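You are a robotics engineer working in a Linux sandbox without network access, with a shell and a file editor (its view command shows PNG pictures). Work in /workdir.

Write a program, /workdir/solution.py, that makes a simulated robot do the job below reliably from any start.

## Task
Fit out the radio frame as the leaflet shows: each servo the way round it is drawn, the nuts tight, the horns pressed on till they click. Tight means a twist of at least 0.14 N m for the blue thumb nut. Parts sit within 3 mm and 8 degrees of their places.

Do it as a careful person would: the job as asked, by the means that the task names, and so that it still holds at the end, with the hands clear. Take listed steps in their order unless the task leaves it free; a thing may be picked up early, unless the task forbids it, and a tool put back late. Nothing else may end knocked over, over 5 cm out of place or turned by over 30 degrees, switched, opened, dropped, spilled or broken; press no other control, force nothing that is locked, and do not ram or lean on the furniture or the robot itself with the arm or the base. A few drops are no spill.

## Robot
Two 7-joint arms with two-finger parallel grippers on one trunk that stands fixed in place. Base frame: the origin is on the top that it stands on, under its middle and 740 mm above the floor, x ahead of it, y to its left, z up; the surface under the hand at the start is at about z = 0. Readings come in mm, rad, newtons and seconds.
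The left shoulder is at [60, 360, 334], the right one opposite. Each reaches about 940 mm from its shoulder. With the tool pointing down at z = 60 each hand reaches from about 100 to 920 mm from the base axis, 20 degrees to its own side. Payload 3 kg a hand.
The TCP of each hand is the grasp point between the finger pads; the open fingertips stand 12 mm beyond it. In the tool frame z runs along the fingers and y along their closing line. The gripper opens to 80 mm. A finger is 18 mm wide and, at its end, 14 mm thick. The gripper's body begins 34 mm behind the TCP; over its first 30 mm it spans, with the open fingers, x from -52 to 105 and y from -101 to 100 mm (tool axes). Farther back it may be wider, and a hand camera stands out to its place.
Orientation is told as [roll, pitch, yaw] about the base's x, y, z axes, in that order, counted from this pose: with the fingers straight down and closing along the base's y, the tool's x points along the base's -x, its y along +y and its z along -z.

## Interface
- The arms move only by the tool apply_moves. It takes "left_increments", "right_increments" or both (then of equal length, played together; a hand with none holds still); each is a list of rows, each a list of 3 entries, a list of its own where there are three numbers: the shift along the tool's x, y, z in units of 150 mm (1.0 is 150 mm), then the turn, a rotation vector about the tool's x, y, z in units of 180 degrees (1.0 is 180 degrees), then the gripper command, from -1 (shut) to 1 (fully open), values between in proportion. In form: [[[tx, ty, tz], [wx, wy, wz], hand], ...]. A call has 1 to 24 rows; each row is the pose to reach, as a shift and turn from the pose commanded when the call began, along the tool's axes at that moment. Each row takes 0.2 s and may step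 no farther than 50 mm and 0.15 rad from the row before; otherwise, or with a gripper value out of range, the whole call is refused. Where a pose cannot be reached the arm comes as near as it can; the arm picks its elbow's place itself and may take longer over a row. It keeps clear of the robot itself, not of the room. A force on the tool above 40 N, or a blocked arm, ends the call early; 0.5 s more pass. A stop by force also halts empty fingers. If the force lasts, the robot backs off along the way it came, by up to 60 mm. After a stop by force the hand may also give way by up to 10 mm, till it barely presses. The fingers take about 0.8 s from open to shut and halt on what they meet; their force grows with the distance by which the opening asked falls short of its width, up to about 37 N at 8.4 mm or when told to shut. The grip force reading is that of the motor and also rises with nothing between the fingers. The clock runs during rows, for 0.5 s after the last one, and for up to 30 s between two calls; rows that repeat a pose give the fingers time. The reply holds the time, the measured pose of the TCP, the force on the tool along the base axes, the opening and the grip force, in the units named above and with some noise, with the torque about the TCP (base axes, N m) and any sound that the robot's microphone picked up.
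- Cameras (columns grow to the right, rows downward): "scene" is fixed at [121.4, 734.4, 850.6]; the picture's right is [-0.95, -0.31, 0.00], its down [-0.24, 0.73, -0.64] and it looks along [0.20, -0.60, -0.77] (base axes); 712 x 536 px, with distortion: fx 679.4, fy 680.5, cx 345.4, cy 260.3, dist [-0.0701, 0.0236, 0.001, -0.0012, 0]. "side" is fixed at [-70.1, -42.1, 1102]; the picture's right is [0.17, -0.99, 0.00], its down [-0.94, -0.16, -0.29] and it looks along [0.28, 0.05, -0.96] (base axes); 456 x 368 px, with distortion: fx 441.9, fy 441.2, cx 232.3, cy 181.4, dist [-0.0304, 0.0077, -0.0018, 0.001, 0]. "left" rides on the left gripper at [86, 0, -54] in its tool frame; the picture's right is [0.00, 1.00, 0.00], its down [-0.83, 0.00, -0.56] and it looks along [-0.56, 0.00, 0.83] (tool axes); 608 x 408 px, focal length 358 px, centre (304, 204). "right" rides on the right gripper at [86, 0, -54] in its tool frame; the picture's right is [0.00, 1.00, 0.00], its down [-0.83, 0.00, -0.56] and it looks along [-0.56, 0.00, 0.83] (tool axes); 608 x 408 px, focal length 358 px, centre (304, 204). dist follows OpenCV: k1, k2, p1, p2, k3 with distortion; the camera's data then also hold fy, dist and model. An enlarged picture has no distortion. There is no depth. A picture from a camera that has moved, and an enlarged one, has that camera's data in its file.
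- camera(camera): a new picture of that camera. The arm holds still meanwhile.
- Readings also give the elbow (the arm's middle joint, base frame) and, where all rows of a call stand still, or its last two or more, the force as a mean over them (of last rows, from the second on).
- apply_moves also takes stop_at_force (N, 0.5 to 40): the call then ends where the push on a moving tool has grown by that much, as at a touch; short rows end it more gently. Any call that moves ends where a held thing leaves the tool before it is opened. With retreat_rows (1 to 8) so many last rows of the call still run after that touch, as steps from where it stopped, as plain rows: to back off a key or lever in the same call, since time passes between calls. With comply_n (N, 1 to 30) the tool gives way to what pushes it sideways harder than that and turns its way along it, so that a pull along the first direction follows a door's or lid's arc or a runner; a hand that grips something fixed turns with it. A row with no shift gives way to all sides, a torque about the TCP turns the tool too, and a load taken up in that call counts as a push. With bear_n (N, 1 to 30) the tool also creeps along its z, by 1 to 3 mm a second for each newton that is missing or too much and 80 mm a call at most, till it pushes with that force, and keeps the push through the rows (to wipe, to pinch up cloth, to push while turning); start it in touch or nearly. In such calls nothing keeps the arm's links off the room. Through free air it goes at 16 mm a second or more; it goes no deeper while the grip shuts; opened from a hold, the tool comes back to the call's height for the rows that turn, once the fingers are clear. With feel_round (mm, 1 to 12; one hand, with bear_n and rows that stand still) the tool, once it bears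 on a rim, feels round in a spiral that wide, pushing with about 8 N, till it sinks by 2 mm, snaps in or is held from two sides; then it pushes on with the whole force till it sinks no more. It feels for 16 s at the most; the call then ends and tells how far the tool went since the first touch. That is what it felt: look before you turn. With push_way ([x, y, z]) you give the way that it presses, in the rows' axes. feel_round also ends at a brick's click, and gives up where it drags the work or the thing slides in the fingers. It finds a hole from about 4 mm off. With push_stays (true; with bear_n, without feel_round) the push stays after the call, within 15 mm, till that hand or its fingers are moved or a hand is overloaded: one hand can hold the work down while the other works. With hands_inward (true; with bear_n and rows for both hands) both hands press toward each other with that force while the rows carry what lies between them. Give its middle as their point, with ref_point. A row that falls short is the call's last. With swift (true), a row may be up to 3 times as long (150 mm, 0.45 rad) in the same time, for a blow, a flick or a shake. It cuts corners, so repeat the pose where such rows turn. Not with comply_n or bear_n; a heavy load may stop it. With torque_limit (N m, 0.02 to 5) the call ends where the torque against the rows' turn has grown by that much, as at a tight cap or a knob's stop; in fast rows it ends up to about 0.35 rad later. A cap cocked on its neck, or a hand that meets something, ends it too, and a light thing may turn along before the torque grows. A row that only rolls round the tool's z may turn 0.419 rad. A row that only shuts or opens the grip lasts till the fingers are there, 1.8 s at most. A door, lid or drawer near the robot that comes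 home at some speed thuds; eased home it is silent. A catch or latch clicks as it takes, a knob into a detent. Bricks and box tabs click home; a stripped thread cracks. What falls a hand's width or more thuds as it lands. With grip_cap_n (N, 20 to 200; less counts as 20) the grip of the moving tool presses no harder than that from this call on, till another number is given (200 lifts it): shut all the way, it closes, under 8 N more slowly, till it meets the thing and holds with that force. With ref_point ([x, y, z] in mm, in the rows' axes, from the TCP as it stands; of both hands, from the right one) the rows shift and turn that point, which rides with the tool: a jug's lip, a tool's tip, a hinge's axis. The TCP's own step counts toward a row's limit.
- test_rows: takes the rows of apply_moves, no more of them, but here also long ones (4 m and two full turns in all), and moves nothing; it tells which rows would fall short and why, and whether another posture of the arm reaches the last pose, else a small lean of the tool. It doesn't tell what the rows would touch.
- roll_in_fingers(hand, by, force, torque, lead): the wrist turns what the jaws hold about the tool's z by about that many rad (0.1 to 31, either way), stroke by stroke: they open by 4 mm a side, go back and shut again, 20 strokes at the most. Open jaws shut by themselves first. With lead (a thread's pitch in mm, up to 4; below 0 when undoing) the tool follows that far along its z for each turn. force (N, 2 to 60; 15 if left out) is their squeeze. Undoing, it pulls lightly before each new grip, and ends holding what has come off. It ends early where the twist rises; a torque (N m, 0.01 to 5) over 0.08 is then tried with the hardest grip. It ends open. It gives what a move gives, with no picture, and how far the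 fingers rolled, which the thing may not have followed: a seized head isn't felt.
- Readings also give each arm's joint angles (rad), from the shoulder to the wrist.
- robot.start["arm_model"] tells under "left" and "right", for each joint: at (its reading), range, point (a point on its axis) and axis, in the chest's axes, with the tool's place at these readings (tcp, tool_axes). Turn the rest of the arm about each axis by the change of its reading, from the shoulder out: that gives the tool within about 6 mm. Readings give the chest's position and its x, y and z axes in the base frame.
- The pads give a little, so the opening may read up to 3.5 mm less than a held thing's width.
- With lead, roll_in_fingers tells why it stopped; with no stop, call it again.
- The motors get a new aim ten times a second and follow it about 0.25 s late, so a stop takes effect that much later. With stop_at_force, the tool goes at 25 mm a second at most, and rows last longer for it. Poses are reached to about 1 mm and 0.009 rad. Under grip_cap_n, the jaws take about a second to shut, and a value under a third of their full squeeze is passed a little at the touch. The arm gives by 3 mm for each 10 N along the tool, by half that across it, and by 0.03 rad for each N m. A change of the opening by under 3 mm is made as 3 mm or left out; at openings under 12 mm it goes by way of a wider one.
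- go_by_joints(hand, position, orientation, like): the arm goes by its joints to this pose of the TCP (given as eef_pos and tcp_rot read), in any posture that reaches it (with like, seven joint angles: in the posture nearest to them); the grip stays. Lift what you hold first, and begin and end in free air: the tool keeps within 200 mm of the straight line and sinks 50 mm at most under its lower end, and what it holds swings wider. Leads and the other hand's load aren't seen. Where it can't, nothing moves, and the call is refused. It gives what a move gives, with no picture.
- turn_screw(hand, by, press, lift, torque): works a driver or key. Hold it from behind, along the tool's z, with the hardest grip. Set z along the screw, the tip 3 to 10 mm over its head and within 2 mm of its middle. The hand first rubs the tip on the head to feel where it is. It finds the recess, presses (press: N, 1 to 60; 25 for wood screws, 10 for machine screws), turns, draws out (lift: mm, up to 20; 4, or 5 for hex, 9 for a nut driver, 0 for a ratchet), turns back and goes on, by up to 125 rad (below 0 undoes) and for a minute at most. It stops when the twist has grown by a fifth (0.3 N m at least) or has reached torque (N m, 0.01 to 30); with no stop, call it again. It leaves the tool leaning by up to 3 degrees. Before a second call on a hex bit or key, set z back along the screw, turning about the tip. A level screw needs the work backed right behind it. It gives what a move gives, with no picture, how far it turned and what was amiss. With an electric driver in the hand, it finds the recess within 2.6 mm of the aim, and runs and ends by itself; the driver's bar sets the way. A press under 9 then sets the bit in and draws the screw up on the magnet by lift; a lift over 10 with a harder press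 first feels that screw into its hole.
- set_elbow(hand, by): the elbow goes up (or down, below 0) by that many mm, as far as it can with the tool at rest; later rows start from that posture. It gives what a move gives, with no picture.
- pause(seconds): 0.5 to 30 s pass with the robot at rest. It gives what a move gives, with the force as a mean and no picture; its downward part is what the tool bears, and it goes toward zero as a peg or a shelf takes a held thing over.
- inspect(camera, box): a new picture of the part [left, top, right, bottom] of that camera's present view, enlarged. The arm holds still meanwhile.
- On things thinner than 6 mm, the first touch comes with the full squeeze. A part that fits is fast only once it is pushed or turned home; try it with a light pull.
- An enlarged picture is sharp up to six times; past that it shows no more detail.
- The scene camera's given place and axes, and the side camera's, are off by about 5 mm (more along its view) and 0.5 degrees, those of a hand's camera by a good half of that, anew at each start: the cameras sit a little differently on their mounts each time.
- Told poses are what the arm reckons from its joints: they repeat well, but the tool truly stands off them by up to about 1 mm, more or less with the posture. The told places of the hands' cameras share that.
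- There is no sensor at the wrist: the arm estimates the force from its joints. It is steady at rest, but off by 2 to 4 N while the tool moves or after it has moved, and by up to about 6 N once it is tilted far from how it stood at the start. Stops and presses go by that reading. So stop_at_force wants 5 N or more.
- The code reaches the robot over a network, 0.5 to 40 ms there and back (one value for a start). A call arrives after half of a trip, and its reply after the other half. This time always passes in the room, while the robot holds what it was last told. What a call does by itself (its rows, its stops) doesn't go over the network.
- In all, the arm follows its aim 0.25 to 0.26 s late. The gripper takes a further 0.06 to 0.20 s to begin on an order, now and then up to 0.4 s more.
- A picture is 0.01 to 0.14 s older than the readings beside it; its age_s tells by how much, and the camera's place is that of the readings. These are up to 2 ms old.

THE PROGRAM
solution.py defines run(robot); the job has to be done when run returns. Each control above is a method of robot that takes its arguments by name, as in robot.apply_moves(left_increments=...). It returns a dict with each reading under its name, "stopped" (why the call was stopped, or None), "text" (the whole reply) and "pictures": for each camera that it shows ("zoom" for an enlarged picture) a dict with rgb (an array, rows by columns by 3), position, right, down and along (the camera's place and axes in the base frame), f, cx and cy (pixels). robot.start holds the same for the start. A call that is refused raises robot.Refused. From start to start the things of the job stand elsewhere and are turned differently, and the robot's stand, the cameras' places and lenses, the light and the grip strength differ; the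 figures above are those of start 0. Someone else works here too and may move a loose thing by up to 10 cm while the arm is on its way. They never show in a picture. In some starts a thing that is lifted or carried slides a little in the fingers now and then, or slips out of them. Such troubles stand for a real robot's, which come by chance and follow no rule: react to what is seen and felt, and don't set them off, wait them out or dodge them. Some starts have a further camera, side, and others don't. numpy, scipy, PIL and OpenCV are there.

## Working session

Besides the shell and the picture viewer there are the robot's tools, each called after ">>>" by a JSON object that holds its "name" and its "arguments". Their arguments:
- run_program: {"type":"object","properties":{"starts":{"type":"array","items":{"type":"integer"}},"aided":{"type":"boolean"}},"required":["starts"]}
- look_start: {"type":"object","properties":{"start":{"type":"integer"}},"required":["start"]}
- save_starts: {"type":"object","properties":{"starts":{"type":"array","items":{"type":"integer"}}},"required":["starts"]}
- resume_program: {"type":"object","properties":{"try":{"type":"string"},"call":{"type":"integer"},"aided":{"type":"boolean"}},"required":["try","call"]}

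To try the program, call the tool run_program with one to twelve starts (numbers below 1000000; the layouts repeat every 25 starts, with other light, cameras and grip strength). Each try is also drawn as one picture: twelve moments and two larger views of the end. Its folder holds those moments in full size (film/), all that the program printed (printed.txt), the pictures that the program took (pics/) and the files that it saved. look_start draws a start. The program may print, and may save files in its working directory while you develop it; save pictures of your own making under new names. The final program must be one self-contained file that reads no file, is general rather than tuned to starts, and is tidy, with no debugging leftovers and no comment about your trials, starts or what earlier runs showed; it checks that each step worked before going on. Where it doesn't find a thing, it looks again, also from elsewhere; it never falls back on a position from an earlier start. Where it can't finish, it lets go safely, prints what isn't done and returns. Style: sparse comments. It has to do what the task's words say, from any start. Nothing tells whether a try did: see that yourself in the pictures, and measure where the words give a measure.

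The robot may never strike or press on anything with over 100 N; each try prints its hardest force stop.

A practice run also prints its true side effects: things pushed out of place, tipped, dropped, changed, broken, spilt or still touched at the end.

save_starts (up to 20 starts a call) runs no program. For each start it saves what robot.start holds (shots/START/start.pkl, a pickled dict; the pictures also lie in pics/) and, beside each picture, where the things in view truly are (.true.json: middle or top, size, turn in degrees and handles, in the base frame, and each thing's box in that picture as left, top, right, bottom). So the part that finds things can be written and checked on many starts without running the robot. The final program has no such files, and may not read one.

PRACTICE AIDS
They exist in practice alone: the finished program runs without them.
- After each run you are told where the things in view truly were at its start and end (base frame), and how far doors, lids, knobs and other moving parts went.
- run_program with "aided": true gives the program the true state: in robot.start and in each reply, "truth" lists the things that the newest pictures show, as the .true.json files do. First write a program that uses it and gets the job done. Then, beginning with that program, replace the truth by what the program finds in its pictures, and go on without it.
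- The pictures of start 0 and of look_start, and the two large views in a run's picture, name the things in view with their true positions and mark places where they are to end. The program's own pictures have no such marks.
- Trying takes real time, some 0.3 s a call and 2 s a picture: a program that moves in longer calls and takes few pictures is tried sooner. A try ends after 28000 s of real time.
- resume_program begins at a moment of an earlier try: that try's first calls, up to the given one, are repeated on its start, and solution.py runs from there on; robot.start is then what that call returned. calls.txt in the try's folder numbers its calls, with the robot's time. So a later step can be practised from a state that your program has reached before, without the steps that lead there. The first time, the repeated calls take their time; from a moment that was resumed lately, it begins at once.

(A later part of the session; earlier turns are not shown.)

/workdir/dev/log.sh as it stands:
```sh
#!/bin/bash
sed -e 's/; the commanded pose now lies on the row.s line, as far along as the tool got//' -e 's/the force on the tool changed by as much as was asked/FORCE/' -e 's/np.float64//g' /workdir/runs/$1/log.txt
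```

```bash
cd /workdir; cat src/c_vision.py; cat src/b_arm.py
```

```text
# ---------------------------------------------------------------- pictures and shape fitting

# For each colour: its hue and the spread of it in degrees, its least and its greatest saturation.
HUES = {'grey': (0, 400, -1, .22), 'green': (118, 42, .14, 9), 'blue': (180, 22, .5, 9), 'red': (-22, 24, .55, 9),
        'yellow': (22, 13, .55, 9), 'wood': (8, 22, .15, .7), 'purple': (-105, 35, .22, 9),
        'lime': (98, 19, .2, 9), 'brass': (41, 31, .52, 9)}
PAINTS = list(HUES) + ['ink']


def ramp(value, low, high):
    return np.clip((value - low) / (high - low), 0, 1)


def hue_and_saturation(rgb):
    r, g, b = np.moveaxis(np.log(rgb + 8), -1, 0)
    u, v = (r - b) / 2 ** .5, (2 * g - r - b) / 6 ** .5
    return np.arctan2(v, u), np.hypot(u, v)


def tints(rgb):
    """How much each pixel is of each colour, from 0 to 1."""
    hue, saturation = hue_and_saturation(rgb)
    return {name: ramp(np.abs(wrap(hue - middle * DEG)), 1.25 * spread * DEG, .75 * spread * DEG)
            * ramp(saturation, low - .2 * abs(low), low + .2 * abs(low)) * ramp(saturation, 1.25 * high, .75 * high)
            for name, (middle, spread, low, high) in HUES.items()}


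def white_of(views):
    """The colour that grey things have in these views."""
    pixels, white = np.vstack([view.blurred(2)[::4, ::4].reshape(-1, 3) for view in views]), np.array([1.07, 1.04, .89])
    for limit in (.22, .18, .14, .1):
        saturation = hue_and_saturation(pixels / white)[1]
        white = np.median(pixels[saturation <= max(limit, np.percentile(saturation, 10))], 0)
        white /= white.mean()
    return white


def camera_pose(picture):
    axes = np.array([picture[key] for key in ('right', 'down', 'along')], float).T
    return pose(Rotation.from_matrix(axes).as_matrix(), picture['position'])


def sample(image, uv):
    flat = uv.reshape(-1, 2).astype(np.float32)
    grid = np.pad(flat, ((0, -len(flat) % 512 + 512), (0, 0))).reshape(-1, 512, 2)
    values = cv2.remap(image, grid, None, cv2.INTER_LINEAR, borderMode=cv2.BORDER_REPLICATE)
    return values.reshape((-1,) + image.shape[2:])[:len(flat)].reshape(uv.shape[:-1] + image.shape[2:])


class View:
    """A hand camera's picture, with its pose and the solids that may stand in its way."""

    def __init__(self, picture, tool, camera, screens=(), white=(1., 1., 1.)):
        self.tool, self.T = tool, tool @ camera
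        self.rgb = np.asarray(picture['rgb'], np.float32) / np.float32(white)
        self.f = picture['f']
        self.centre = np.array([picture['cx'], picture['cy']]) - .5
        self.size = np.array(self.rgb.shape[1::-1])
        self.screens = list(screens)
        self.cache = {}

    @property
    def eye(self):
        return self.T[:3, 3]

    def depth(self, points):
        return np.maximum((points - self.eye) @ self.T[:3, 2], 1.)

    def project(self, points):
        return (points - self.eye) @ self.T[:3, :2] * (self.f / self.depth(points))[..., None] + self.centre

    def inside(self, uv, margin=2):
        return np.all((uv >= margin) & (uv <= self.size - 1 - margin), -1)

    def sees(self, points, screens=()):
        seen = self.inside(self.project(points))
        for solid in itertools.chain(self.screens, screens):
            seen &= ~solid.hides(points, self.eye, -.3)
        return seen

    def rays(self, uv):
        return unit((np.asarray(uv, float) - self.centre) / self.f @ self.T[:3, :2].T + self.T[:3, 2])

    def on_level(self, uv, z):
        ray = self.rays(uv)
        return self.eye + ray * ((z - self.eye[2]) / np.minimum(ray[..., 2], -1e-3))[..., None]

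    def blurred(self, sigma):
        sigma = max(.75, round(sigma * 2) / 2)
        if sigma not in self.cache:
            self.cache[sigma] = cv2.GaussianBlur(self.rgb, (0, 0), sigma)
        return self.cache[sigma]

    def reduced(self, scale):
        """A smaller copy of the picture, the places of its pixels, and which of them are not screened."""
        small = cv2.resize(self.rgb, None, fx=scale, fy=scale, interpolation=cv2.INTER_AREA)
        uv = (np.indices(small.shape[:2])[::-1].transpose(1, 2, 0) + .5) / scale - .5
        return small, uv, ~self.covered(uv, self.screens, 2.)

    def covered(self, uv, solids, grow):
        far, mask = self.eye + 3000 * self.rays(uv).reshape(-1, 3), np.zeros(uv.shape[:-1], bool)
        for solid in solids:
            mask |= solid.hides(far, self.eye, grow).reshape(mask.shape)
        return mask

    def cues(self, scale):
        """Reduced maps of the edges in eight directions, followed by those of the paints."""
        small, _, shown = self.reduced(scale)
        gx, gy = (cv2.Sobel(np.sqrt(small + 10), -1, *order) / 8 for order in ((1, 0), (0, 1)))
        whole, maps = np.hypot(norm(gx), norm(gy)) + 1e-6, []
        for angle in np.arange(8) * np.pi / 8:
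            across = norm(gx * np.cos(angle) + gy * np.sin(angle))
            edges = across ** 2 / (across ** 2 + .06) * (across / whole) ** 6
            maps.append(np.where(shown, cv2.GaussianBlur(edges, (0, 0), .9), .15))
        maps += [np.where(shown, cv2.dilate(tint, np.ones((3, 3))), .4) for tint in tints(small).values()]
        return np.array(maps + [np.ones_like(whole)], np.float32)

    def blobs(self, colour, distance, masks):
        """Pixels round which a colour stands out, strongest first."""
        grain = 3.
        small, uv, shown = self.reduced(min(1., distance / self.f / grain))
        shown &= ~self.covered(uv, masks, 3.)
        ground = cv2.medianBlur(np.clip(small, 0, 255).astype(np.uint8), 33).astype(np.float32)
        maps, light = tints(small), np.log((small.mean(2) + 8) / (ground.mean(2) + 8))
        contrast = np.maximum(ramp(light, -.08, -.3), (1 - tints(ground)['grey']) * ramp(light, .55, .35))
        maps['black'] = np.maximum(maps['grey'] * contrast, maps['purple'])
        maps['white'] = maps['grey'] * ramp(light, .08, .3)
        tint = np.float32(maps[colour] * shown)
        heap = cv2.GaussianBlur(tint, (0, 0), 8 / grain) - .5 * cv2.GaussianBlur(tint, (0, 0), 25 / grain)
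        peaks = (heap > .2) & (heap == cv2.dilate(heap, np.ones((13, 13))))
        return uv[peaks][np.argsort(-heap[peaks])]


class Shape:
    """What a thing looks like: samples of its edges and its paint, and the solids that it fills."""

    def __init__(self, spacing=1.5):
        self.spacing = spacing
        self.edges, self.paint = np.zeros((0, 14)), np.zeros((0, 7))
        self.rods, self.solids, self.slack = [], [], []

    def edge(self, points, tangent, face_a, face_b, rounding=0., crease=1.):
        columns = [np.broadcast_to(np.asarray(v, float), points.shape) for v in (points, tangent, face_a, face_b)]
        columns[1:] = map(unit, columns[1:])
        self.edges = np.vstack([self.edges, np.hstack(columns + [np.tile((rounding, crease), (len(points), 1))])])

    def line(self, a, b, face_a, face_b, rounding=0., crease=1.):
        a, b = np.array(a, float), np.array(b, float)
        n = max(2, int(norm(b - a) / self.spacing))
        self.edge(a + np.outer((np.arange(n) + .75) / (n + .5), b - a), b - a, face_a, face_b, rounding, crease)

    def outline(self, corners, face):
        for a, b in zip(corners, np.roll(corners, 1, 0)):
            self.line(a, b, face, face)

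    def coat(self, colour, points, faces):
        points = np.array(points, float).reshape(-1, 3)
        rows = np.c_[points, np.broadcast_to(faces, points.shape), np.full(len(points), PAINTS.index(colour))]
        self.paint = np.vstack([self.paint, rows])

    def strip(self, area):
        self.paint = self.paint[area.distance(self.paint[:, :3]) > .8]

    def patch(self, colour, x, y, z, face):
        """Paints over a flat rectangle, given by two spans and a level."""
        area = block(*(np.broadcast_to(span, 2) for span in (x, y, z)))
        self.strip(area)
        inner = np.maximum(area.half - self.spacing, 0)
        ticks = [np.linspace(-h, h, int(np.ceil(h / (1.6 * self.spacing))) + 1) for h in inner]
        self.coat(colour, area.T[:3, 3] + list(itertools.product(*ticks)), face)

    def panel(self, colour, x, y, z, face):
        self.patch(colour, x, y, z, face)
        corners = np.array(list(itertools.product(*map(np.atleast_1d, (x, y, z)))), float)
        self.outline(corners[[0, 1, 3, 2]], face)

    def fill(self, solid, slack=.3):
        self.solids.append(solid)
        self.slack.append(slack)

    def box(self, colour, x, y, z, rounding=0., crease=.3):
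        solid = block(x, y, z)
        self.fill(solid, .3 + .32 * rounding)
        core, axes = solid.half - rounding, np.eye(3)
        for i, sa, sb in itertools.product(range(3), (-1, 1), (-1, 1)):
            a, b = sa * axes[i - 1], sb * axes[i - 2]
            middle = solid.T[:3, 3] + (a + b) * core
            self.line(middle - axes[i] * core, middle + axes[i] * core, a, b, rounding, crease)
        for i, end in itertools.product(range(3), (0, 1)):
            spans = [span[end] if k == i else span for k, span in enumerate((x, y, z))]
            self.patch(colour, *spans, (2 * end - 1) * axes[i])

    def spokes(self, radius):
        angles = np.linspace(0, 2 * np.pi, max(20, int(2 * np.pi * radius / self.spacing)), endpoint=False)
        return rot(2, angles)[:, :, 0]

    def ring(self, centre, radius, face_a=(0, 1), face_b=None, crease=1.):
        """A circular edge between two faces, each given by its radial and axial normal."""
        out = self.spokes(radius)
        faces = [out * face[0] + UP * face[1] for face in (face_a, face_b or face_a)]
        self.edge(np.array(centre) + radius * out, np.cross(UP, out), *faces, 0., crease)

    def drum(self, colour, x, y, radius, z, chamfer=0., crease=.3):
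        self.fill(post(x, y, radius, z), .3 + .5 * chamfer)
        out = self.spokes(radius)[::4]
        self.coat(colour, (x, y, np.mean(z)) + radius * out, out)
        self.rods.append((x, y, radius, z[0] + chamfer, z[1] - chamfer))
        for level, way in zip(z, (-1, 1)):
            self.coat(colour, (x, y, level) + .6 * radius * out, way * UP)
            if chamfer:
                self.ring((x, y, level), radius - chamfer, (0, way), (1, way), crease)
                self.ring((x, y, level - way * chamfer), radius, (1, 0), (1, way), crease)
            else:
                self.ring((x, y, level), radius, (0, way), (1, 0), crease)

    def placed(self, T):
        return [solid.moved(T) for solid in self.solids]

    def open_to(self, points, eye):
        free = np.ones(len(points), bool)
        for solid, slack in zip(self.solids, self.slack):
            free &= ~solid.hides(points, eye, -slack)
        return free

    def contours(self, eye):
        """Points, tangents and weights of the edges that show from the eye, in the shape's axes."""
        points, tangents, face_a, face_b = self.edges[:, :12].reshape(-1, 4, 3).transpose(1, 0, 2)
        sight = unit(eye - points)
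        front_a, front_b = np.sum(face_a * sight, 1), np.sum(face_b * sight, 1)
        rim = (front_a > 0) != (front_b > 0)
        across = unit(np.cross(sight, tangents))
        across *= np.sign(np.sum(across * (face_a + face_b), 1))[:, None]
        points = points + self.edges[:, 12:13] * np.where(rim[:, None], across, unit(face_a + face_b))
        weights = np.where(rim, 1., self.edges[:, 13] * (np.minimum(front_a, front_b) > .12))
        rows = [np.c_[points, tangents, weights][weights > 0]]
        for x, y, radius, low, high in self.rods:
            to_eye = eye[:2] - (x, y)
            if norm(to_eye) > 1.5 * radius:
                for side in (-1, 1):
                    angle = np.arctan2(to_eye[1], to_eye[0]) + side * np.arccos(radius / norm(to_eye))
                    levels = np.linspace(low, high, int((high - low) / self.spacing) + 4)[1:-1]
                    rows.append([(x + radius * np.cos(angle), y + radius * np.sin(angle), z, 0, 0, 1, 1)
                                 for z in levels])
        rows = np.vstack(rows)
        rows = rows[self.open_to(rows[:, :3], eye)]
        return rows[:, :3], rows[:, 3:6], rows[:, 6]

    def colours(self, eye):
        """Points, colour numbers and weights of the paint that shows from the eye."""
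        rows = self.paint[np.sum(self.paint[:, 3:6] * unit(eye - self.paint[:, :3]), 1) > .3]
        rows = rows[self.open_to(rows[:, :3], eye)]
        numbers = rows[:, 6].astype(int)
        return rows[:, :3], numbers, np.bincount(numbers)[numbers] ** -.6


def match_edges(shape, T, view, reach, screens=()):
    """Looks across each modelled edge, up to reach mm, for the edge in the picture.

    Returns the points, the unit directions of search, the offsets found (nan for none) and weights.
    """
    points, tangents, weights = shape.contours(carry(inv(T), view.eye))
    points, tangents = carry(T, points), tangents @ T[:3, :3].T
    seen = view.sees(points, screens)
    points, tangents, weights = points[seen], tangents[seen], weights[seen]
    if not len(points):
        return points, points, weights, weights
    across = np.cross(unit(view.eye - points), tangents)
    weights, across = weights * norm(across), unit(across)
    pixel = float(np.median(view.depth(points))) / view.f
    step = max(reach / 9, .6 * pixel)
    n = int(np.clip(np.ceil(reach / step), 3, 9)) + 2
    offsets = np.arange(-n, n + 1) * step
    probes = (points[:, None, None] + offsets[:, None, None] * across[:, None, None]
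              + np.linspace(-.4, .4, 5)[:, None] * shape.spacing * tangents[:, None, None])
    profile = sample(view.blurred(.6 * step / pixel), view.project(probes)).mean(2)
    slope = norm(profile[:, 2:] - profile[:, :-2])
    left, mid, right = slope[:, :-2], slope[:, 1:-1], slope[:, 2:]
    offsets, contrast = offsets[2:-2], mid / np.sqrt(profile[:, 2:-2].mean(2) + 10)
    merit = np.where((mid >= left) & (mid >= right) & (contrast > .5),
                     np.minimum(contrast, 4.) * np.exp(-(offsets / offsets[-1]) ** 2), 0)
    rows, best = np.arange(len(points)), merit.argmax(1)
    left, mid, right = left[rows, best], mid[rows, best], right[rows, best]
    found = offsets[best] + step * .5 * (left - right) / np.minimum(left + right - 2 * mid, -1e-6)
    return points, across, np.where(merit[rows, best] > 0, found, np.nan), weights


def robust_step(J, offsets, weights, reach, stiffness, gone):
    step = np.zeros(len(gone))
    for scale in reach * np.array([1, .7, .5, .35, .25, .25]):
        w = 6 * weights / (1 + ((offsets - J @ step) / scale) ** 2) ** 2
        step = np.linalg.solve(J.T * w @ J + stiffness, J.T @ (w * offsets) - stiffness @ gone)
    return step


FREE = (10, 10, 10, .3, .3, .3)
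LEVEL = (10, 10, .02, 2e-4, 2e-4, .3)
STILL = (1, 1, .02, 2e-4, 2e-4, .01)


def fit(shape, T, views, reaches=(2.5, 1.5, .8, .5), play=FREE, pivot=None, screens=()):
    """Moves the shape onto the edges in the views; play is its freedom along and about the pivot's axes."""
    pivot = shift(*T[:3, 3]) if pivot is None else pivot
    local, d, stiffness = inv(pivot) @ T, np.zeros(6), np.diag(1 / np.square(play))
    for reach in reaches:
        points, across, offsets, weights = (np.concatenate(c) for c in zip(
            *(match_edges(shape, T, view, reach, screens) for view in views)))
        ok = np.isfinite(offsets)
        if ok.sum() < 8:
            break
        lever, across = carry(inv(pivot), points[ok]) - d[:3], across[ok] @ pivot[:3, :3]
        d += robust_step(np.c_[across, np.cross(lever, across)], offsets[ok], weights[ok], reach, stiffness, d)
        T = pivot @ twist(d) @ local
    return T


def edge_share(shape, T, view, screens=(), doubt=0.):
    """The share of the shape's edges that the view confirms; doubt counts against poses that show few."""
    points, _, offsets, weights = match_edges(shape, T, view, .6, screens)
    if len(points) < 8:
        return 0.
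    close = np.abs(np.nan_to_num(offsets, nan=9.)) < .22 + .5 * view.depth(points) / view.f
    return float(weights @ close / (weights.sum() + doubt))


def paint_share(shape, T, view, screens=()):
    points, numbers, weights = shape.colours(carry(inv(T), view.eye))
    points = carry(T, points)
    weights = weights * view.sees(points, screens)
    rgb = sample(view.blurred(1.5), view.project(points))
    ink = ramp(rgb.sum(1) / (np.percentile(rgb.sum(1), 75) + 1), .85, .6)
    found = np.choose(numbers, [*tints(rgb).values(), ink])
    return float((weights @ found + 1e-3) / (weights.sum() + 1e-3))


def likeness(shape, T, views, screens=()):
    """How well the shape explains the views, from 0 to 1; several views may disagree a little on its place."""
    if len(views) == 1:
        return edge_share(shape, T, views[0], screens) * paint_share(shape, T, views[0], screens)
    nudged = [fit(shape, T, [view], (1, .6), (.5, .5, .05, 1e-4, 1e-4, 1e-4), pose(view.T[:3, :3], T[:3, 3]), screens)
              for view in views]
    return float(np.mean([likeness(shape, seen, [view], screens) * ramp(apart(seen, T)[0], 12, .3)
                          for seen, view in zip(nudged, views)]))


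def sweep(shape, middle, poses, views, span, grain):
    """Slides the shape from each pose up to span mm over the views; returns (score, pose), best first."""
    centres = np.array([carry(T, middle) for T in poses])
    scores, lines = np.ones(len(poses)), []
    for view in views:
        scale = min(1., float(np.median(view.depth(centres))) / view.f / grain)
        n = int(np.ceil(span * view.f * scale / np.median(view.depth(centres))))
        maps = np.pad(view.cues(scale), ((0, 0), (2 * n, 2 * n), (2 * n, 2 * n)), constant_values=.15)
        windows = np.lib.stride_tricks.sliding_window_view(maps, (2 * n + 1, 2 * n + 1), (1, 2))

        def gather(layers, points, weights):
            cells = np.rint((view.project(points) + .5) * scale - .5).astype(int) + n
            u, v = np.clip(cells, 0, np.array(windows.shape[2:0:-1]) - 1).T
            return np.tensordot(np.float32(weights / weights.sum()), windows[layers, v, u], 1) if len(u) else 1.

        moves = []
        for k, T in enumerate(poses):
            eye = carry(inv(T), view.eye)
            points, tangents, weights = (column[::2] for column in shape.contours(eye))
            way = view.project(carry(T, points + tangents)) - view.project(carry(T, points))
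            layers = np.rint(np.arctan2(way[:, 1], way[:, 0]) * 8 / np.pi + 4).astype(int) % 8
            heat = gather(layers, carry(T, points), weights)
            points, numbers, weights = shape.colours(eye)
            heat = heat * gather(8 + numbers, carry(T, points), weights)
            scores[k] *= heat.max() ** (1 / len(views))
            moves.append(np.unravel_index(heat.argmax(), heat.shape)[::-1])
        lines.append((view.eye, view.rays(view.project(centres) + (np.array(moves) - n) / scale)))
    planes = [(np.eye(3) - rays[:, :, None] * rays[:, None], eye) for eye, rays in lines]
    A = sum(P for P, _ in planes) + 1e-3 * np.outer(UP, UP)
    moved = np.linalg.solve(A, (sum(P @ eye for P, eye in planes) + 1e-3 * centres * UP)[..., None])[..., 0]
    scores /= 1 + sum(norm(np.einsum('nij,nj->ni', P, moved - eye)) for P, eye in planes) ** 2 / 100
    return [(scores[k], shift(*moved[k] - centres[k]) @ poses[k]) for k in np.argsort(-scores)]


def footprint(views, colour, level):
    """Level pose of the largest patch of a colour in the views, with y along its length."""
    grid = np.stack(np.meshgrid(np.arange(0, 700, 3.), np.arange(-720, 720, 3.), [level], indexing='ij'), -1)[:, :, 0]
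    seen = [view.sees(grid.reshape(-1, 3)).reshape(grid.shape[:2]) for view in views]
    votes = [tints(sample(view.blurred(1), view.project(grid)))[colour] for view in views]
    mask = np.uint8(np.sum(np.multiply(votes, seen), 0) > .5 * np.sum(seen, 0))
    mask = cv2.morphologyEx(mask, cv2.MORPH_CLOSE, np.ones((4, 4)))
    count, labels, stats, _ = cv2.connectedComponentsWithStats(cv2.morphologyEx(mask, cv2.MORPH_OPEN, np.ones((5, 5))))
    for label in 1 + np.argsort(-stats[1:, cv2.CC_STAT_AREA])[:3]:
        (x, y), (a, b), angle = cv2.minAreaRect(np.float32(grid[labels == label][:, :2]))
        yield shift(x, y, level) @ turn_z((angle + 90 * (a > b)) * DEG)


def calibrate(shape, T, views, reaches):
    """Finds a camera's mount and the pose of a level shape together, from views taken all round it."""
    mount, start = inv(views[0].tool) @ views[0].T, T
    d = np.zeros(12 + 3 * len(views))
    for reach in reaches:
        play = np.r_[3, 3, 3, .006, .006, .006, 10, 10, .3, 1e-3, 1e-3, .1, [.2 if reach < 2 else .005] * 3 * len(views)]
        J, offsets, weights = [], [], []
        for k, view in enumerate(views):
            own = slice(12 + 3 * k, 15 + 3 * k)
            points, across, found, weight = match_edges(shape, shift(*d[own]) @ T, view, reach)
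            rows, axes, ok = np.zeros((len(points), len(d))), view.T[:3, :3], np.isfinite(found)
            rows[:, :6] = -np.c_[across @ axes, np.cross(points - view.eye, across) @ axes]
            rows[:, 6:12], rows[:, own] = np.c_[across, np.cross(points - T[:3, 3], across)], across
            J, offsets, weights = J + [rows[ok]], np.r_[offsets, found[ok]], np.r_[weights, weight[ok]]
        d += robust_step(np.vstack(J), offsets, weights, reach, np.diag(play ** -2.), d)
        T = shift(*start[:3, 3]) @ twist(d[6:12]) @ pose(start[:3, :3])
        for view in views:
            view.T = view.tool @ mount @ twist(d[:6])
    return mount @ twist(d[:6]), T


# ---------------------------------------------------------------- arm kinematics

FINGERTIP = 12.
CAMERA_SLANT = 34
BACKWARD_LEAN = 1.22
PALM = np.array([(0, y, -57, 23) for y in np.linspace(-82, 82, 9)]
                + [(0, y, -85, 33) for y in np.linspace(-70, 70, 5)]
                + [(-40, y, -56, 16) for y in (-18, 0, 18)] + [(-30, 0, -80, 26)]
                + [(x, y, z, 12) for x, z in ((94, -58), (85, -64)) for y in (-6, 6)]
                + [(78, 0, -88, 22), (45, 0, -125, 40)], float)
# Spheres round the right arm's links and open fingers (the left arm is its mirror image):
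# the link, its origin (shoulder, elbow, wrist, TCP), offset and radius.
LINKS = np.array([(0, 0, 0, -70, 0, 62), (1, 0, 0, 70, 0, 62), (1, 0, 0, 35, 70, 62), (1, 0, 0, 0, 140, 62),
                  (1, 0, 0, 0, 220, 62), (2, 1, -40, -30, -40, 60), (2, 1, 0, -58, 0, 57), (3, 1, 0, 58, 0, 57),
                  (3, 1, -60, 20, 60, 60), (4, 2, 0, 0, -240, 60), (4, 2, 0, 35, -175, 55), (4, 2, 0, 70, -115, 42),
                  (4, 2, 0, 80, -55, 42), (4, 2, 0, 78, 0, 54), (4, 2, 0, 10, 0, 56), (5, 2, -86, 0, -35, 48),
                  (5, 2, -86, 0, 15, 48), (5, 2, -88, 0, 72, 47), (6, 3, 0, -75, -128, 29),
                  (6, 3, 0, -46, 2, 13), (6, 3, 0, 46, 2, 13), (6, 3, 0, -57, -22, 11), (6, 3, 0, 57, -22, 11)], float)
RADII = np.r_[LINKS[:, 5], PALM[:, 3]]


def finger_spheres(opening, stroke=0.):
    """Spheres that fill the fingers while they open by the stroke from the given opening."""
    out = min(stroke, 80 - opening) / 2
    tips = [(x, y, z, r) for z, r in ((11, 1), (4, 2), (-3, 2))
            for x in (r - 9, 0, 9 - r) for y in np.linspace(r, 14 + out - r, 4)]
    shanks = [(x, y + out, z, 6) for x in (-4.5, 4.5) for y, z in ((13, -9), (17, -16), (21, -23), (21, -31))]
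    one = np.array(tips + shanks, float) + (0, opening / 2, 0, 0)
    return np.vstack([one, one * (1, -1, 1, 1)])


def finger_solids(opening):
    inner = opening / 2
    return [block((-x, x), (side * (inner + y0), side * (inner + y1)), z) for side in (-1, 1)
            for x, y0, y1, z in ((9.5, -.5, 17, (-7, FINGERTIP)), (11, 7, 27, (-37, -5)))]


class Arm:
    """Forward and inverse kinematics, taken from the robot's own arm model."""

    def __init__(self, model, chest):
        axes, points = np.array(model['axis'], float), np.array(model['point'], float)
        tool = pose(np.array(model['tool_axes'], float).T, model['tcp'])
        for i, angle in enumerate(model['at']):
            R = Rotation.from_rotvec(-angle * unit(axes[i])).as_matrix()
            undo = pose(R, points[i] - R @ points[i])
            axes[i + 1:], points[i + 1:] = axes[i + 1:] @ R.T, carry(undo, points[i + 1:])
            tool = undo @ tool
        self.sign = np.sign([axes[i, 2 - i % 2] for i in range(7)])
        self.limits = np.array(model['range'], float)
        self.limits[1, 0] = max(self.limits[1, 0], -BACKWARD_LEAN)
        self.shoulder = points[0] + chest
        self.upper = (points[3] - points[0]) * (1, 0, 1)
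        self.fore = (points[4] - points[3]) * (1, 0, 1)
        self.tip = (tool[:3, 3] - points[4]) * (1, 0, 1)
        self.tool = Rotation.from_matrix(tool[:3, :3]).as_matrix()

    def frames(self, q):
        angles, R = np.atleast_2d(q) * self.sign, [np.eye(3)]
        for i in range(7):
            R.append(R[-1] @ rot(2 - i % 2, angles[:, i]))
        R = np.stack(R[1:], 1)
        elbow = self.shoulder + R[:, 2] @ self.upper
        wrist = elbow + R[:, 3] @ self.fore
        return R, np.stack([np.broadcast_to(self.shoulder, elbow.shape), elbow, wrist, wrist + R[:, 5] @ self.tip], 1)

    def tool_poses(self, q):
        R, joints = self.frames(q)
        T = np.tile(np.eye(4), (len(R), 1, 1))
        T[:, :3, :3], T[:, :3, 3] = R[:, 6] @ self.tool, joints[:, 3]
        return T

    def sphere_centres(self, q):
        R, joints = self.frames(q)
        link, joint = LINKS[:, :2].astype(int).T
        links = joints[:, joint] + np.einsum('nkij,kj->nki', R[:, link], LINKS[:, 2:5] * (1, self.sign[0], 1))
        return np.concatenate([links, spread(self.tool_poses(q), PALM)], 1)

    def postures(self, T, step=.04):
        """All postures that reach the pose, sampled along the last joint."""
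        t7 = np.arange(*self.limits[6], step) * self.sign[6]
        R6 = T[:3, :3] @ self.tool.T @ rot(2, -t7)
        d = T[:3, 3] - R6 @ self.tip - self.shoulder
        a, b = norm(self.upper), norm(self.fore)
        found = []
        with np.errstate(invalid='ignore'):
            t4 = (np.arccos((np.sum(d * d, 1) - a * a - b * b) / (2 * a * b))
                  + np.arctan2(*self.upper[::2]) - np.arctan2(*self.fore[::2]))
            u = rot(1, -t4) @ self.upper + self.fore
            v = np.einsum('nij,ni->nj', R6, d)
            for bend in (1, -1):
                t6 = wrap(bend * np.arccos(u[:, 2] / norm(v[:, ::2])) - np.arctan2(v[:, 0], v[:, 2]))
                w = np.einsum('nij,nj->ni', rot(1, t6), v)
                t5 = wrap(np.arctan2(0, u[:, 0]) - np.arctan2(w[:, 1], w[:, 0]))
                R3 = R6 @ rot(1, -t6) @ rot(2, -t5) @ rot(1, -t4)
                for s in (1, -1):
                    found.append(np.stack([np.arctan2(s * R3[:, 1, 2], s * R3[:, 0, 2]),
                                           s * np.arccos(R3[:, 2, 2]),
                                           np.arctan2(s * R3[:, 2, 1], -s * R3[:, 2, 0]),
                                           t4, t5, t6, t7], 1))
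            q = np.vstack(found) * self.sign
            return q[self.room(q).min(1) > .03]

    def room(self, q):
        return np.minimum(q - self.limits[:, 0], self.limits[:, 1] - q)

    def strain(self, q):
        """How awkward postures are: near a joint's end, a straight wrist, a swung elbow."""
        tight = np.maximum(1 - self.room(q) / (.4, .3, .4, .12, .4, .3, .4), 0)
        straight = np.maximum(1 - q[:, 5] / .45, 0)
        return (3 * np.sum(tight ** 2, 1) + np.minimum(straight, 1.3) ** 2
                + .08 * (q[:, 0] ** 2 + q[:, 2] ** 2 + q[:, 4] ** 2) + 3 * np.maximum(np.abs(q[:, 2]) - 1, 0) ** 2)
```

```bash
cd /workdir; cat src/a_geom.py; cat dev/rp.py; cat dev/dbg.py; cat dev/ed.py; cat dev/seg.sh dev/tr.sh
```

```text
"""Fits out the radio frame: servos, clamp bars, thumb nuts, horns, receiver, battery, weight.

Lengths are in mm, angles in rad, and poses are 4x4 matrices in the robot's base frame.
"""
import heapq
import itertools
from contextlib import suppress

import cv2
import numpy as np
from scipy.spatial.transform import Rotation

DEG = np.pi / 180
HANDS = ('left', 'right')
X, Y, Z = np.eye(3)
UP = Z


class Trouble(Exception):
    """A step did not work out."""


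# ---------------------------------------------------------------- geometry

def rot(axis, angle):
    angle = np.asarray(angle, float)
    i, j = (axis + 1) % 3, (axis + 2) % 3
    R = np.zeros(angle.shape + (3, 3))
    R[..., axis, axis] = 1
    R[..., i, i] = R[..., j, j] = np.cos(angle)
    R[..., j, i] = np.sin(angle)
    R[..., i, j] = -R[..., j, i]
    return R


def pose(R=np.eye(3), p=(0, 0, 0)):
    T = np.eye(4)
    T[:3, :3], T[:3, 3] = R, p
    return T


def shift(x=0., y=0., z=0.):
    return pose(p=(x, y, z))


def turn_x(angle):
    return pose(rot(0, angle))


def turn_y(angle):
    return pose(rot(1, angle))


def turn_z(angle):
    return pose(rot(2, angle))


def inv(T):
    return pose(T[:3, :3].T, -T[:3, :3].T @ T[:3, 3])


def carry(T, points):
    return np.asarray(points, float) @ T[:3, :3].T + T[:3, 3]


def spread(poses, points):
    """The points as each of the poses carries them."""
    return points[:, :3] @ poses[:, :3, :3].transpose(0, 2, 1) + poses[:, None, :3, 3]


def norm(v):
    return np.sqrt(np.einsum('...i,...i', v, v))


def unit(v):
    return v / np.maximum(norm(v), 1e-9)[..., None]


def rotvec(R):
    return Rotation.from_matrix(R[:3, :3]).as_rotvec()


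def twist(d):
    return pose(Rotation.from_rotvec(d[3:]).as_matrix(), d[:3])


def apart(A, B):
    """Distance and angle between two poses."""
    return norm(A[:3, 3] - B[:3, 3]), norm(rotvec(inv(A) @ B))


def heading(T):
    return np.arctan2(T[1, 0], T[0, 0])


def lean(T):
    return np.arccos(np.clip(T[2, 2], -1, 1))


def wrap(angle):
    return (angle + np.pi) % (2 * np.pi) - np.pi


def swing(a, b):
    """The least rotation that takes direction a to direction b."""
    axis = np.cross(a, b)
    return Rotation.from_rotvec(unit(axis) * np.arctan2(norm(axis), a @ b)).as_matrix()


def other(hand):
    return 'right' if hand == 'left' else 'left'


DOWN = pose(np.diag([-1., 1., -1.]))


class Solid:
    """A box, or a cylinder about its z axis."""

    def __init__(self, T, half, round_=False):
        self.T, self.half, self.round = T, np.array(half, float), round_

    def moved(self, T):
        return Solid(T @ self.T, self.half, self.round)

    def local(self, points):
        return (points - self.T[:3, 3]) @ self.T[:3, :3]

    def distance(self, points):
        x, y, z = (np.abs(points @ axis - self.T[:3, 3] @ axis) for axis in self.T[:3, :3].T)
        if self.round:
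            x, y = np.sqrt(x * x + y * y), 0.
        x, y, z = x - self.half[0], y - self.half[1], z - self.half[2]
        outside = np.sqrt(np.maximum(x, 0) ** 2 + np.maximum(y, 0) ** 2 + np.maximum(z, 0) ** 2)
        return outside + np.minimum(np.maximum(np.maximum(x, y), z), 0)

    def hides(self, points, eye, grow=0.):
        """Which points this solid screens from the eye."""
        p = self.local(points)
        d = self.local(eye) - p
        d[np.abs(d) < 1e-9] = 1e-9
        half = np.maximum(self.half + grow, .05)
        a, b = (-half - p) / d, (half - p) / d
        near, far = np.minimum(a, b).max(1), np.maximum(a, b).min(1)
        if self.round:
            dd = np.sum(d[:, :2] ** 2, 1)
            mid = -np.sum(p[:, :2] * d[:, :2], 1) / dd
            span = np.sqrt(np.maximum(mid ** 2 - (np.sum(p[:, :2] ** 2, 1) - half[0] ** 2) / dd, 0))
            near, far = np.maximum(near, mid - span), np.minimum(far, mid + span)
        return (np.maximum(near, 0) < np.minimum(far, 1))


def block(x, y, z):
    ends = np.array([x, y, z], float)
    return Solid(pose(p=ends.mean(1)), np.abs(ends[:, 1] - ends[:, 0]) / 2)


def post(x, y, radius, z):
    return Solid(shift(x, y, np.mean(z)), (radius, radius, abs(z[1] - z[0]) / 2), True)


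def clearance(centres, radii, solids, far=60.):
    """Least gap between each set of spheres (..., n, 3) and the solids, up to what counts as far."""
    gap = np.full(centres.shape[:-2], far)
    flat = centres.reshape(-1, 3)
    low, high = np.transpose([(column.min(), column.max()) for column in flat.T]) + np.outer((-1, 1), radii.max() + far)
    for solid in solids:
        reach = np.abs(solid.T[:3, :3]) @ solid.half
        if np.all(solid.T[:3, 3] + reach > low) and np.all(solid.T[:3, 3] - reach < high):
            gap = np.minimum(gap, (solid.distance(flat).reshape(centres.shape[:-1]) - radii).min(-1))
    return gap


# offline replay of a recorded run: from rp import *; replay('022_start0', from_call, to_call)
import sys,glob,pickle,cv2,types
from dv import *
import sol as S
exec(open('/workdir/dev/dbg.py').read(),S.__dict__)
from sol import *
class End(BaseException): pass
class Replay:
    class Refused(Exception): pass
    def __init__(s,folder,upto): s.folder=folder; s.data=pickle.load(open(folder+'/rec.pkl','rb')); s.start=s.data['start']; s.upto=upto; s.index()
    def index(s):
        fs=sorted([f for f in glob.glob(s.folder+'/pics/*.png') if '/000_' not in f],key=lambda f:int(f.split('/')[-1].split('_')[0]))
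        ii=[i for i,(n,a,r) in enumerate(s.data['rec']) if n in('camera','inspect') and not isinstance(r,str)]
        if len(fs)!=len(ii): print('pics',len(fs),len(ii))
        s.files=dict(zip(ii[::-1],fs[::-1]))
    def __getattr__(s,name):
        def f(**k):
            i=D.n-1-s.data['first']
            if D.n>s.upto or i>=len(s.data['rec']): raise End()
            n,a,r=s.data['rec'][i]
            if n!=name: print('DIVERGED',D.n,n,name); raise End()
            if isinstance(r,str): raise s.Refused(r)
            r={'text':'',**r}
            if i in s.files:
                r=dict(r,pictures={c:dict(p,rgb=cv2.imread(s.files[i])[:,:,::-1].copy()) for c,p in r['pictures'].items()})
            return r
        return f
VIEWS={}
trace(Rig,'look',lambda r,*a,**k:VIEWS.__setitem__(D.n,r))
def replay(run,first=0,upto=10**9):
    R=Replay(glob.glob(f'/workdir/runs/{run}')[0],upto); D.live=False; D.n=0
    try:
        ns=[n for n in R.data['states'] if n<=first]
        if ns: D.n=max(ns); D.job=unpickle(R.data['states'][D.n],Recorder(R)); o=Job.steps,Job.draw_back,Bench.take_stock
        else: D.job=Job(Recorder(R))
        try: resume(D.job) if ns else D.job.run()
        finally:
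            if ns: Job.steps,Job.draw_back,Bench.take_stock=o
    except End: pass
    return D.job
def show(ims,cols=3,name='a'): cv2.imwrite(f'/workdir/v/{name}.png',mont(ims,cols))
class Run:
    """views straight from a recorded run"""
    def __init__(s,run):
        s.R=Replay(glob.glob(f'/workdir/runs/{run}')[0],0); s.rec=s.R.data['rec']; s.first=s.R.data['first']; s.states=s.R.data['states']; s.no=int(run.split('start')[1])
    def job(s,n): 
        ns=[k for k in s.states if k<=n]; return unpickle(s.states[max(ns) if ns else min(s.states)],None)
    def view(s,n,job=None):
        rig=(job or s.job(n)).rig; i=n-1-s.first; name,a,r=s.rec[i]; h=a['camera']
        rig.now=next(x[2] for x in s.rec[i::-1] if not isinstance(x[2],str) and 'left_eef_pos' in x[2])
        p=dict(list(r['pictures'].values())[0],rgb=cv2.imread(s.R.files[i])[:,:,::-1].copy()); tool=rig.tool(h)
        v=View(p,tool,rig.camera[h],[x.moved(tool) for x in finger_solids(rig.gap(h))],rig.white[h]); v.hand=h; v.n=n; v.zoom=name=='inspect'; return v
    def shots(s,a=0,b=10**9): return [i+1+s.first for i in sorted(s.R.files) if a<=i+1+s.first<=b]
KINDS={v:k for k,v in KEYS.items()}


# ---- debug layer
import pickle, builtins, time, sys, io, traceback
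np.set_printoptions(precision=2,suppress=True,linewidth=200)
class D: n=0; t=0; log=None; rec=[]; states={}; truth=[]; t0=time.time(); job=None; live=True
def log(*a): builtins.print(f'[{D.n} {D.t:.0f}]',*a,file=D.log or sys.stdout,flush=True)
KEYS={SERVO:'standard',BATTERY:'battery',RECEIVER:'yellow rec',HORN:'horn',NUT:'nut',WEIGHT:'weight',BAR:'bar'}
def tell(kind,T):
    c=kind.centre(T); s=f'{kind.name} {c.round(1)} h{heading(T)/DEG:.1f} l{lean(T)/DEG:.1f}'
    tr=[t for t in D.truth if KEYS[kind] in t['name'] and 'yaw' in t and 'tilt' in t]
    if tr:
        t=min(tr,key=lambda t:norm(c-t['centre'])); s+=f' ERR {(c-t["centre"]).round(1)} y{t["yaw"]:.0f} t{t["tilt"]}'
    return s
class Pk(pickle.Pickler):
    def persistent_id(s,o):
        if isinstance(o,Kind): return o.name
        if o is D.job.rig.robot: return 'robot'
        if isinstance(o,type) and o.__name__ in ('Job','Rig','Bench','Part','Solid','Arm','Move','Stop'): return 'class '+o.__name__
def unpickle(data,robot):
    class U(pickle.Unpickler):
        def persistent_load(s,k): return robot if k=='robot' else globals()[k[6:]] if k.startswith('class ') else [K for K in KIT if K.name==k][0]
    return U(io.BytesIO(data)).load()
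class Recorder:
    def __init__(s,robot): s.robot=robot; s.start=robot.start; s.Refused=robot.Refused
    def __getattr__(s,name):
        def f(**k):
            D.n+=1
            try: r=getattr(s.robot,name)(**k)
            except s.Refused as e: D.rec.append((name,k,str(e))); log('REFUSED',name,e,k if name=='go_by_joints' else ''); raise
            D.t=r.get('t',D.t)
            if r.get('truth'): D.truth=r['truth']
            D.rec.append((name,k,{a:({c:{x:y for x,y in p.items() if x!='rgb'} for c,p in b.items()} if a=='pictures' else b) for a,b in r.items() if a!='text' or name=='test_rows'}))
            if name=='test_rows' and 'fall short' in r['text']: log(r['text'])
            h=k.get('hand') or ('left' if 'left_increments' in k else 'right')
            if r.get('stopped') or r.get('heard') or 'leant' in r.get('text','') or 'out of reach' in r.get('text','') or name=='roll_in_fingers' or 'bear_n' in k:
                log('    ',name,{a:b for a,b in k.items() if 'incr' not in a and a not in('like','orientation','position','push_way','hand')},r[h+'_eef_pos'],'F',r[h+'_ft_force'],'g',r[h+'_finger_gap'],{a:b for a,b in r.items() if not a.startswith(('left','right','chest','head','stopped in')) and a not in('t','text','pictures','truth') and b})
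            return r
        return f
def trace(owner,name,after=None,before=None):
    get=(lambda:globals()[name]) if owner is None else (lambda:getattr(owner,name)); f=get()
    def g(*a,**k):
        if before: before(*a,**k)
        r=f(*a,**k)
        if after: after(r,*a,**k)
        return r
    globals().__setitem__(name,g) if owner is None else setattr(owner,name,g)
def _tr(s,*a): Exception.__init__(s,*a); log('TROUBLE',*a,'@',' '.join(f.name for f in traceback.extract_stack()[-7:-1] if f.name!='g'),'last',D.last)
Trouble.__init__=_tr; D.last=None
def _inst(job,kind,seat):
    D.job=job; b=io.BytesIO(); Pk(b).dump(job); D.states[D.n]=b.getvalue(); log('=====',kind.name,seat[:3,3],f'real {time.time()-D.t0:.0f} cpu {time.process_time():.0f}'); save()
def save():
    if D.live: pickle.dump(dict(start=D.start,rec=D.rec,states=D.states,first=D.first),open('rec.pkl','wb'))
trace(Job,'install',before=_inst)
trace(None,'edge_share',lambda r,*a,**k:setattr(D,'last',f'e{r:.2f}'))
trace(None,'likeness',lambda r,*a,**k:setattr(D,'last',f'{D.last} k{r:.2f}'))
trace(Kind,'recognise',lambda r,K,vs,c,sp,lv,sc=(),tumbled=False:(r[1]>.3 or len(vs)>1) and log('  rec',len(vs),'T'*tumbled,f'{r[1]:.2f}',tell(K,r[0])))
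trace(Bench,'scan',lambda r,b,h,d,th:log('scan',h,th,b.rig.tool(h)[:3,3],'missing',[k.name for k in b.missing(KIT)]))
trace(Bench,'overview',lambda r,b:log('overview',b.mat[:3,3],heading(b.mat)/DEG,b.frame[:3,3],b.rig.white))
trace(Bench,'calibrate',lambda r,b,h:log('cal',h,b.rig.camera[h][:3,3],b.frame[:3,3],f'{heading(b.frame)/DEG:.2f}',D.last))
trace(Bench,'read_leaflet',lambda r,b:log('leaflet',b.shaft_sides,b.leaflet[0].T[:3,3],'mat',b.mat[:3,3],heading(b.mat)/DEG))
trace(Bench,'track_frame',lambda r,b,*a:log('  frame',r[:3,3],f'{heading(r)/DEG:.2f}',D.last))
trace(Job,'pick',before=lambda j,p,m:log('PICK',m.hand,f'w{m.width:.0f} tilt {180-lean(m.take_tool)/DEG:.0f}/{180-lean(m.leave_tool)/DEG:.0f} cost {m.cost:.1f}',m.final,m.take_tool[:3,3],m.leave_tool[:3,3]),after=lambda r,j,p,m:log('  gap',j.rig.gap(m.hand)))
trace(Job,'sight',lambda r,j,h,p,*a:log('  sight',tell(p.kind,r),'d',(r-p.T)[:3,3],D.last))
trace(Job,'sight_load',before=lambda j,p,h:setattr(D,'held',j.held),after=lambda r,j,p,h:log('  load d',p.kind.centre(j.held)-p.kind.centre(D.held),'rot',(rotvec(j.held@inv(D.held))/DEG).round(1),D.last))
trace(Job,'let_go',before=lambda j,p,m:log('  letgo',tell(p.kind,j.rig.tool(m.hand)@j.held)))
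trace(Rig,'wound_back',lambda r,*a:log('  stroke',r[1],r[0]))
def run(robot):
    D.log=open('log.txt','w'); D.start=robot.start; D.first=0
    try:
        if 'RESUME' in globals():
            D.n=D.first=RESUME[0]; job=unpickle(RESUME[1],Recorder(robot)); resume(job)
        else: Job(Recorder(robot)).run()
    except Exception: log(traceback.format_exc()); raise
    finally: log('END real',time.time()-D.t0,'cpu',time.process_time()); save()
def resume(job):
    steps=job.steps()[sum(p.seat is not None for p in job.bench.parts):][:globals().get('STEPS',99)]
    Job.steps=lambda s:steps; Job.draw_back=Bench.take_stock=lambda s:None; job.run()
def sub(p,*pairs):
    p='/workdir/src/'+p+'.py'; s=open(p).read()
    for a,b in zip(pairs[::2],pairs[1::2]):
        assert s.count(a)==1,(p,s.count(a),a)
        s=s.replace(a,b)
    open(p,'w').write(s)
#!/bin/bash
# seg.sh run from to
echo "== $1"; /workdir/dev/log.sh $1 | awk -v a=$2 -v b=$3 '{n=substr($1,2)+0; if(n>=a&&n<=b)print}' | grep -v "TROUBLE go_by" | sed -e 's/  */ /g' | cut -c1-${4:-190}
#!/bin/bash
for d in /workdir/runs/$1_*; do echo "== $(basename $d)"; grep -h "TROUBLE\|DROPPED\|Traceback\|END\|feel_round\|heard" $d/log.txt | sed -e 's/go_by_joints was refused: it found no way there; nothing moved/GBJ/' -e 's/; the commanded pose now lies on the row.s line, as far along as the tool got//' -e 's/the force on the tool changed by as much as was asked/FORCE/' | cut -c1-${2:-170}; done
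```

```bash
cd /workdir; dev/seg.sh 042_start76 745 830 200 | cut -c1-220 | head -120; cat dev/mkres.py; cat dev/lifttest.py
```

```text
== 042_start76
[745 1171] letgo receiver [ 269.8 -164.9 56.1] h179.9 l0.0 ERR [-0.2 0.1 0.1] y-90 t0
[749 1175] sight receiver [ 269.9 -165. 56. ] h179.8 l0.1 ERR [-0.1 -0. 0. ] y-90 t0 d [0.28 0. 0.02] e0.98 k0.98
[749 1175] ===== battery [ 0. 142. 0.] real 2333 cpu 134
[753 1181] rec 2 0.91 battery [ 303.7 -248.7 20. ] h47.1 l0.0 ERR [-0.3 0.3 0. ] y137 t0
[753 1181] PICK left w34 tilt 0/0 cost 4.3 True [ 303.69 -248.65 33.7 ] [270.28 116.97 71.7 ]
[755 1183] sight battery [ 304.3 -248.4 20. ] h47.1 l0.0 ERR [0.3 0.6 0. ] y137 t0 d [ 0.63 0.3 -0. ] e0.92 k0.92
[759 1189] TROUBLE the battery is not in the fingers @ run install pick check_grip last e0.92 k0.92
[765 1199] rec 2 0.23 battery [ 321.9 -242.9 49. ] h-0.2 l148.3 ERR [ 74.9 -27.9 29. ] y134 t0
[765 1199] rec 2 T 0.10 battery [ 283.9 -227.7 8.5] h-3.7 l165.7 ERR [ 36.9 -12.7 -11.5] y134 t0
[765 1199] TROUBLE the battery is not where it was @ <module> run run install measure last e0.60 k0.31
[768 1206] rec 1 0.32 servo horn [ 222.1 -231.3 20. ] h43.4 l90.0 ERR [ -57.9 -172.3 -45. ] y-180 t0
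[768 1206] rec 1 T 0.39 servo horn [ 222.1 -232.2 22.8] h45.0 l67.9 ERR [ -57.9 -173.2 -42.2] y-180 t0
[768 1206] rec 1 0.62 battery [ 247.3 -214.2 20.1] h-136.1 l0.0 ERR [0.3 0.8 0.1] y134 t0
[768 1206] rec 1 T 0.46 battery [ 249.4 -215.4 28.7] h41.5 l12.2 ERR [ 2.4 -0.4 8.7] y134 t0
[768 1206] scan left True [ 344.5 -247.5 254.9] missing []
[773 1218] rec 2 0.89 battery [ 247.2 -214.8 20. ] h-135.9 l0.0 ERR [0.2 0.2 0.1] y134 t0
[773 1218] PICK left w34 tilt 0/0 cost 4.2 True [ 230.65 -230.78 32.5 ] [293.28 116.91 70.5 ]
[775 1222] sight battery [ 247.4 -215. 20.1] h-136.2 l0.0 ERR [0.4 0. 0.1] y134 t0 d [ 0.21 -0.22 0. ] e0.88 k0.83
[780 1228] sight battery [ 247.4 -214.8 20. ] h-136.1 l0.0 ERR [-0.6 0.2 0. ] y134 t0 d [ 0.04 0.22 -0. ] e1.00 k0.77
[781 1232] gap 33.6
[783 1235] load d [ 0.5 -0.56 -0.59] rot [ 0. 22.7 -0.1] e0.47
[784 1235] frame [265.38 -23.37 46.93] -1.37 e0.97
[788 1240] load d [-0.41 -0.06 0.17] rot [-0. 0. -0.1] e0.51
[789 1240] frame [264.98 -23.9 47.2 ] -1.46 e0.84
[791 1247] letgo battery [269.3 118.5 55.7] h-1.5 l0.2 ERR [-55.7 1.5 -14.3] y-92 t164
[795 1251] TROUBLE the battery has moved @ run install put sight last e0.59 k0.09
[800 1258] rec 2 0.13 battery [289.6 120. 56.7] h-5.0 l173.7 ERR [-43.4 2. 12.7] y-89 t128
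[800 1258] rec 2 T 0.18 battery [297. 113.8 49.2] h9.3 l144.2 ERR [-36. -4.2 5.2] y-89 t128
[800 1258] TROUBLE the battery is not where it was @ <module> run run install measure last e0.33 k0.19
[804 1263] rec 1 T 0.61 battery [330.2 118. 48.7] h2.5 l129.5 ERR [-2.8 0. 4.7] y-89 t128
[804 1263] scan left True [263.7 129.1 258.3] missing []
[808 1274] rec 2 0.51 battery [330.2 117. 41.8] h2.4 l133.0 ERR [-2.8 -1. -2.2] y-89 t128
[808 1274] rec 2 T 0.62 battery [332.3 117.7 43.9] h1.6 l129.8 ERR [-0.7 -0.3 -0.1] y-89 t128
[808 1274] TROUBLE no hand can bring the battery to its place @ _run_code <module> run run install last e0.93 k0.91
[812 1283] rec 2 0.31 battery [326.1 124.5 29.4] h164.5 l157.0 ERR [ -6.9 6.5 -14.6] y-89 t128
[812 1283] rec 2 T 0.74 battery [333. 118. 44.5] h0.9 l127.9 ERR [-0. 0. 0.5] y-89 t128
[812 1283] TROUBLE no hand can bring the battery to its place @ _run_code <module> run run install last e0.97 k0.96
[816 1294] rec 2 0.30 battery [339.7 117. 55.5] h177.1 l172.4 ERR [ 6.7 -1. 11.5] y-89 t128
[816 1294] rec 2 T 0.75 battery [333.1 117.6 44.3] h1.6 l128.3 ERR [ 0.1 -0.4 0.3] y-89 t128
[816 1294] TROUBLE no hand can bring the battery to its place @ _run_code <module> run run install last e1.00 k1.00
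[820 1305] rec 2 0.26 battery [334.1 105.4 29.1] h-114.5 l169.7 ERR [ 1.1 -12.6 -14.9] y-89 t128
[820 1305] rec 2 T 0.55 battery [333. 116.4 44.4] h175.9 l128.0 ERR [-0. -1.6 0.4] y-89 t128
[820 1305] TROUBLE no hand can bring the battery to its place @ _run_code <module> run run install last e0.89 k0.86
[824 1318] rec 2 0.23 battery [326.1 102.8 58. ] h87.4 l88.2 ERR [ -6.9 -15.2 14. ] y-89 t128
[824 1318] rec 2 T 0.73 battery [332.7 117.9 44.2] h-178.6 l128.1 ERR [-0.3 -0.1 0.2] y-89 t128
[824 1318] TROUBLE no hand can bring the battery to its place @ _run_code <module> run run install last e0.93 k0.93
[828 1328] rec 2 0.14 battery [334.1 129.9 26. ] h112.8 l168.7 ERR [ 1.1 11.9 -18. ] y-89 t128
[828 1328] rec 2 T 0.65 battery [332.7 117.7 44.5] h0.9 l128.1 ERR [-0.3 -0.3 0.5] y-89 t128
[828 1328] TROUBLE no hand can bring the battery to its place @ _run_code <module> run run install last e0.89 k0.77
# mkres.py run n [steps]: writes dev/res.py and prints the call number for resume_program
import sys,pickle
d=pickle.load(open(f'/workdir/runs/{sys.argv[1]}/rec.pkl','rb')); n=int(sys.argv[2])
open('/workdir/dev/res.py','w').write(f'\nRESUME=({n},{d["states"][n]!r})\nSTEPS={sys.argv[3] if len(sys.argv)>3 else 99}\n')
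print('call',n-sum(isinstance(r,str) for _,_,r in d['rec'][:n]))

_resume=resume
def resume(job):
    rig=job.rig; rig.now=D.start; rig.active='right'; rig.raised_from={}
    for h in HANDS: rig.aim[h]=rig.tool(h); rig.opening[h]=80.
    p=[p for p in job.bench.parts if p.kind is HORN and p.seat is None][0]; p.T=shift(258,-125,61)
    _s=Job.sits; D.k=0
    def sits(s,part,seat):
        r=_s(s,part,seat); log('sits',r); D.k+=1
        if D.k==1: s.rig.sounds='snap'
        return r and D.k>1
    Job.sits=sits
    _resume(job)
```

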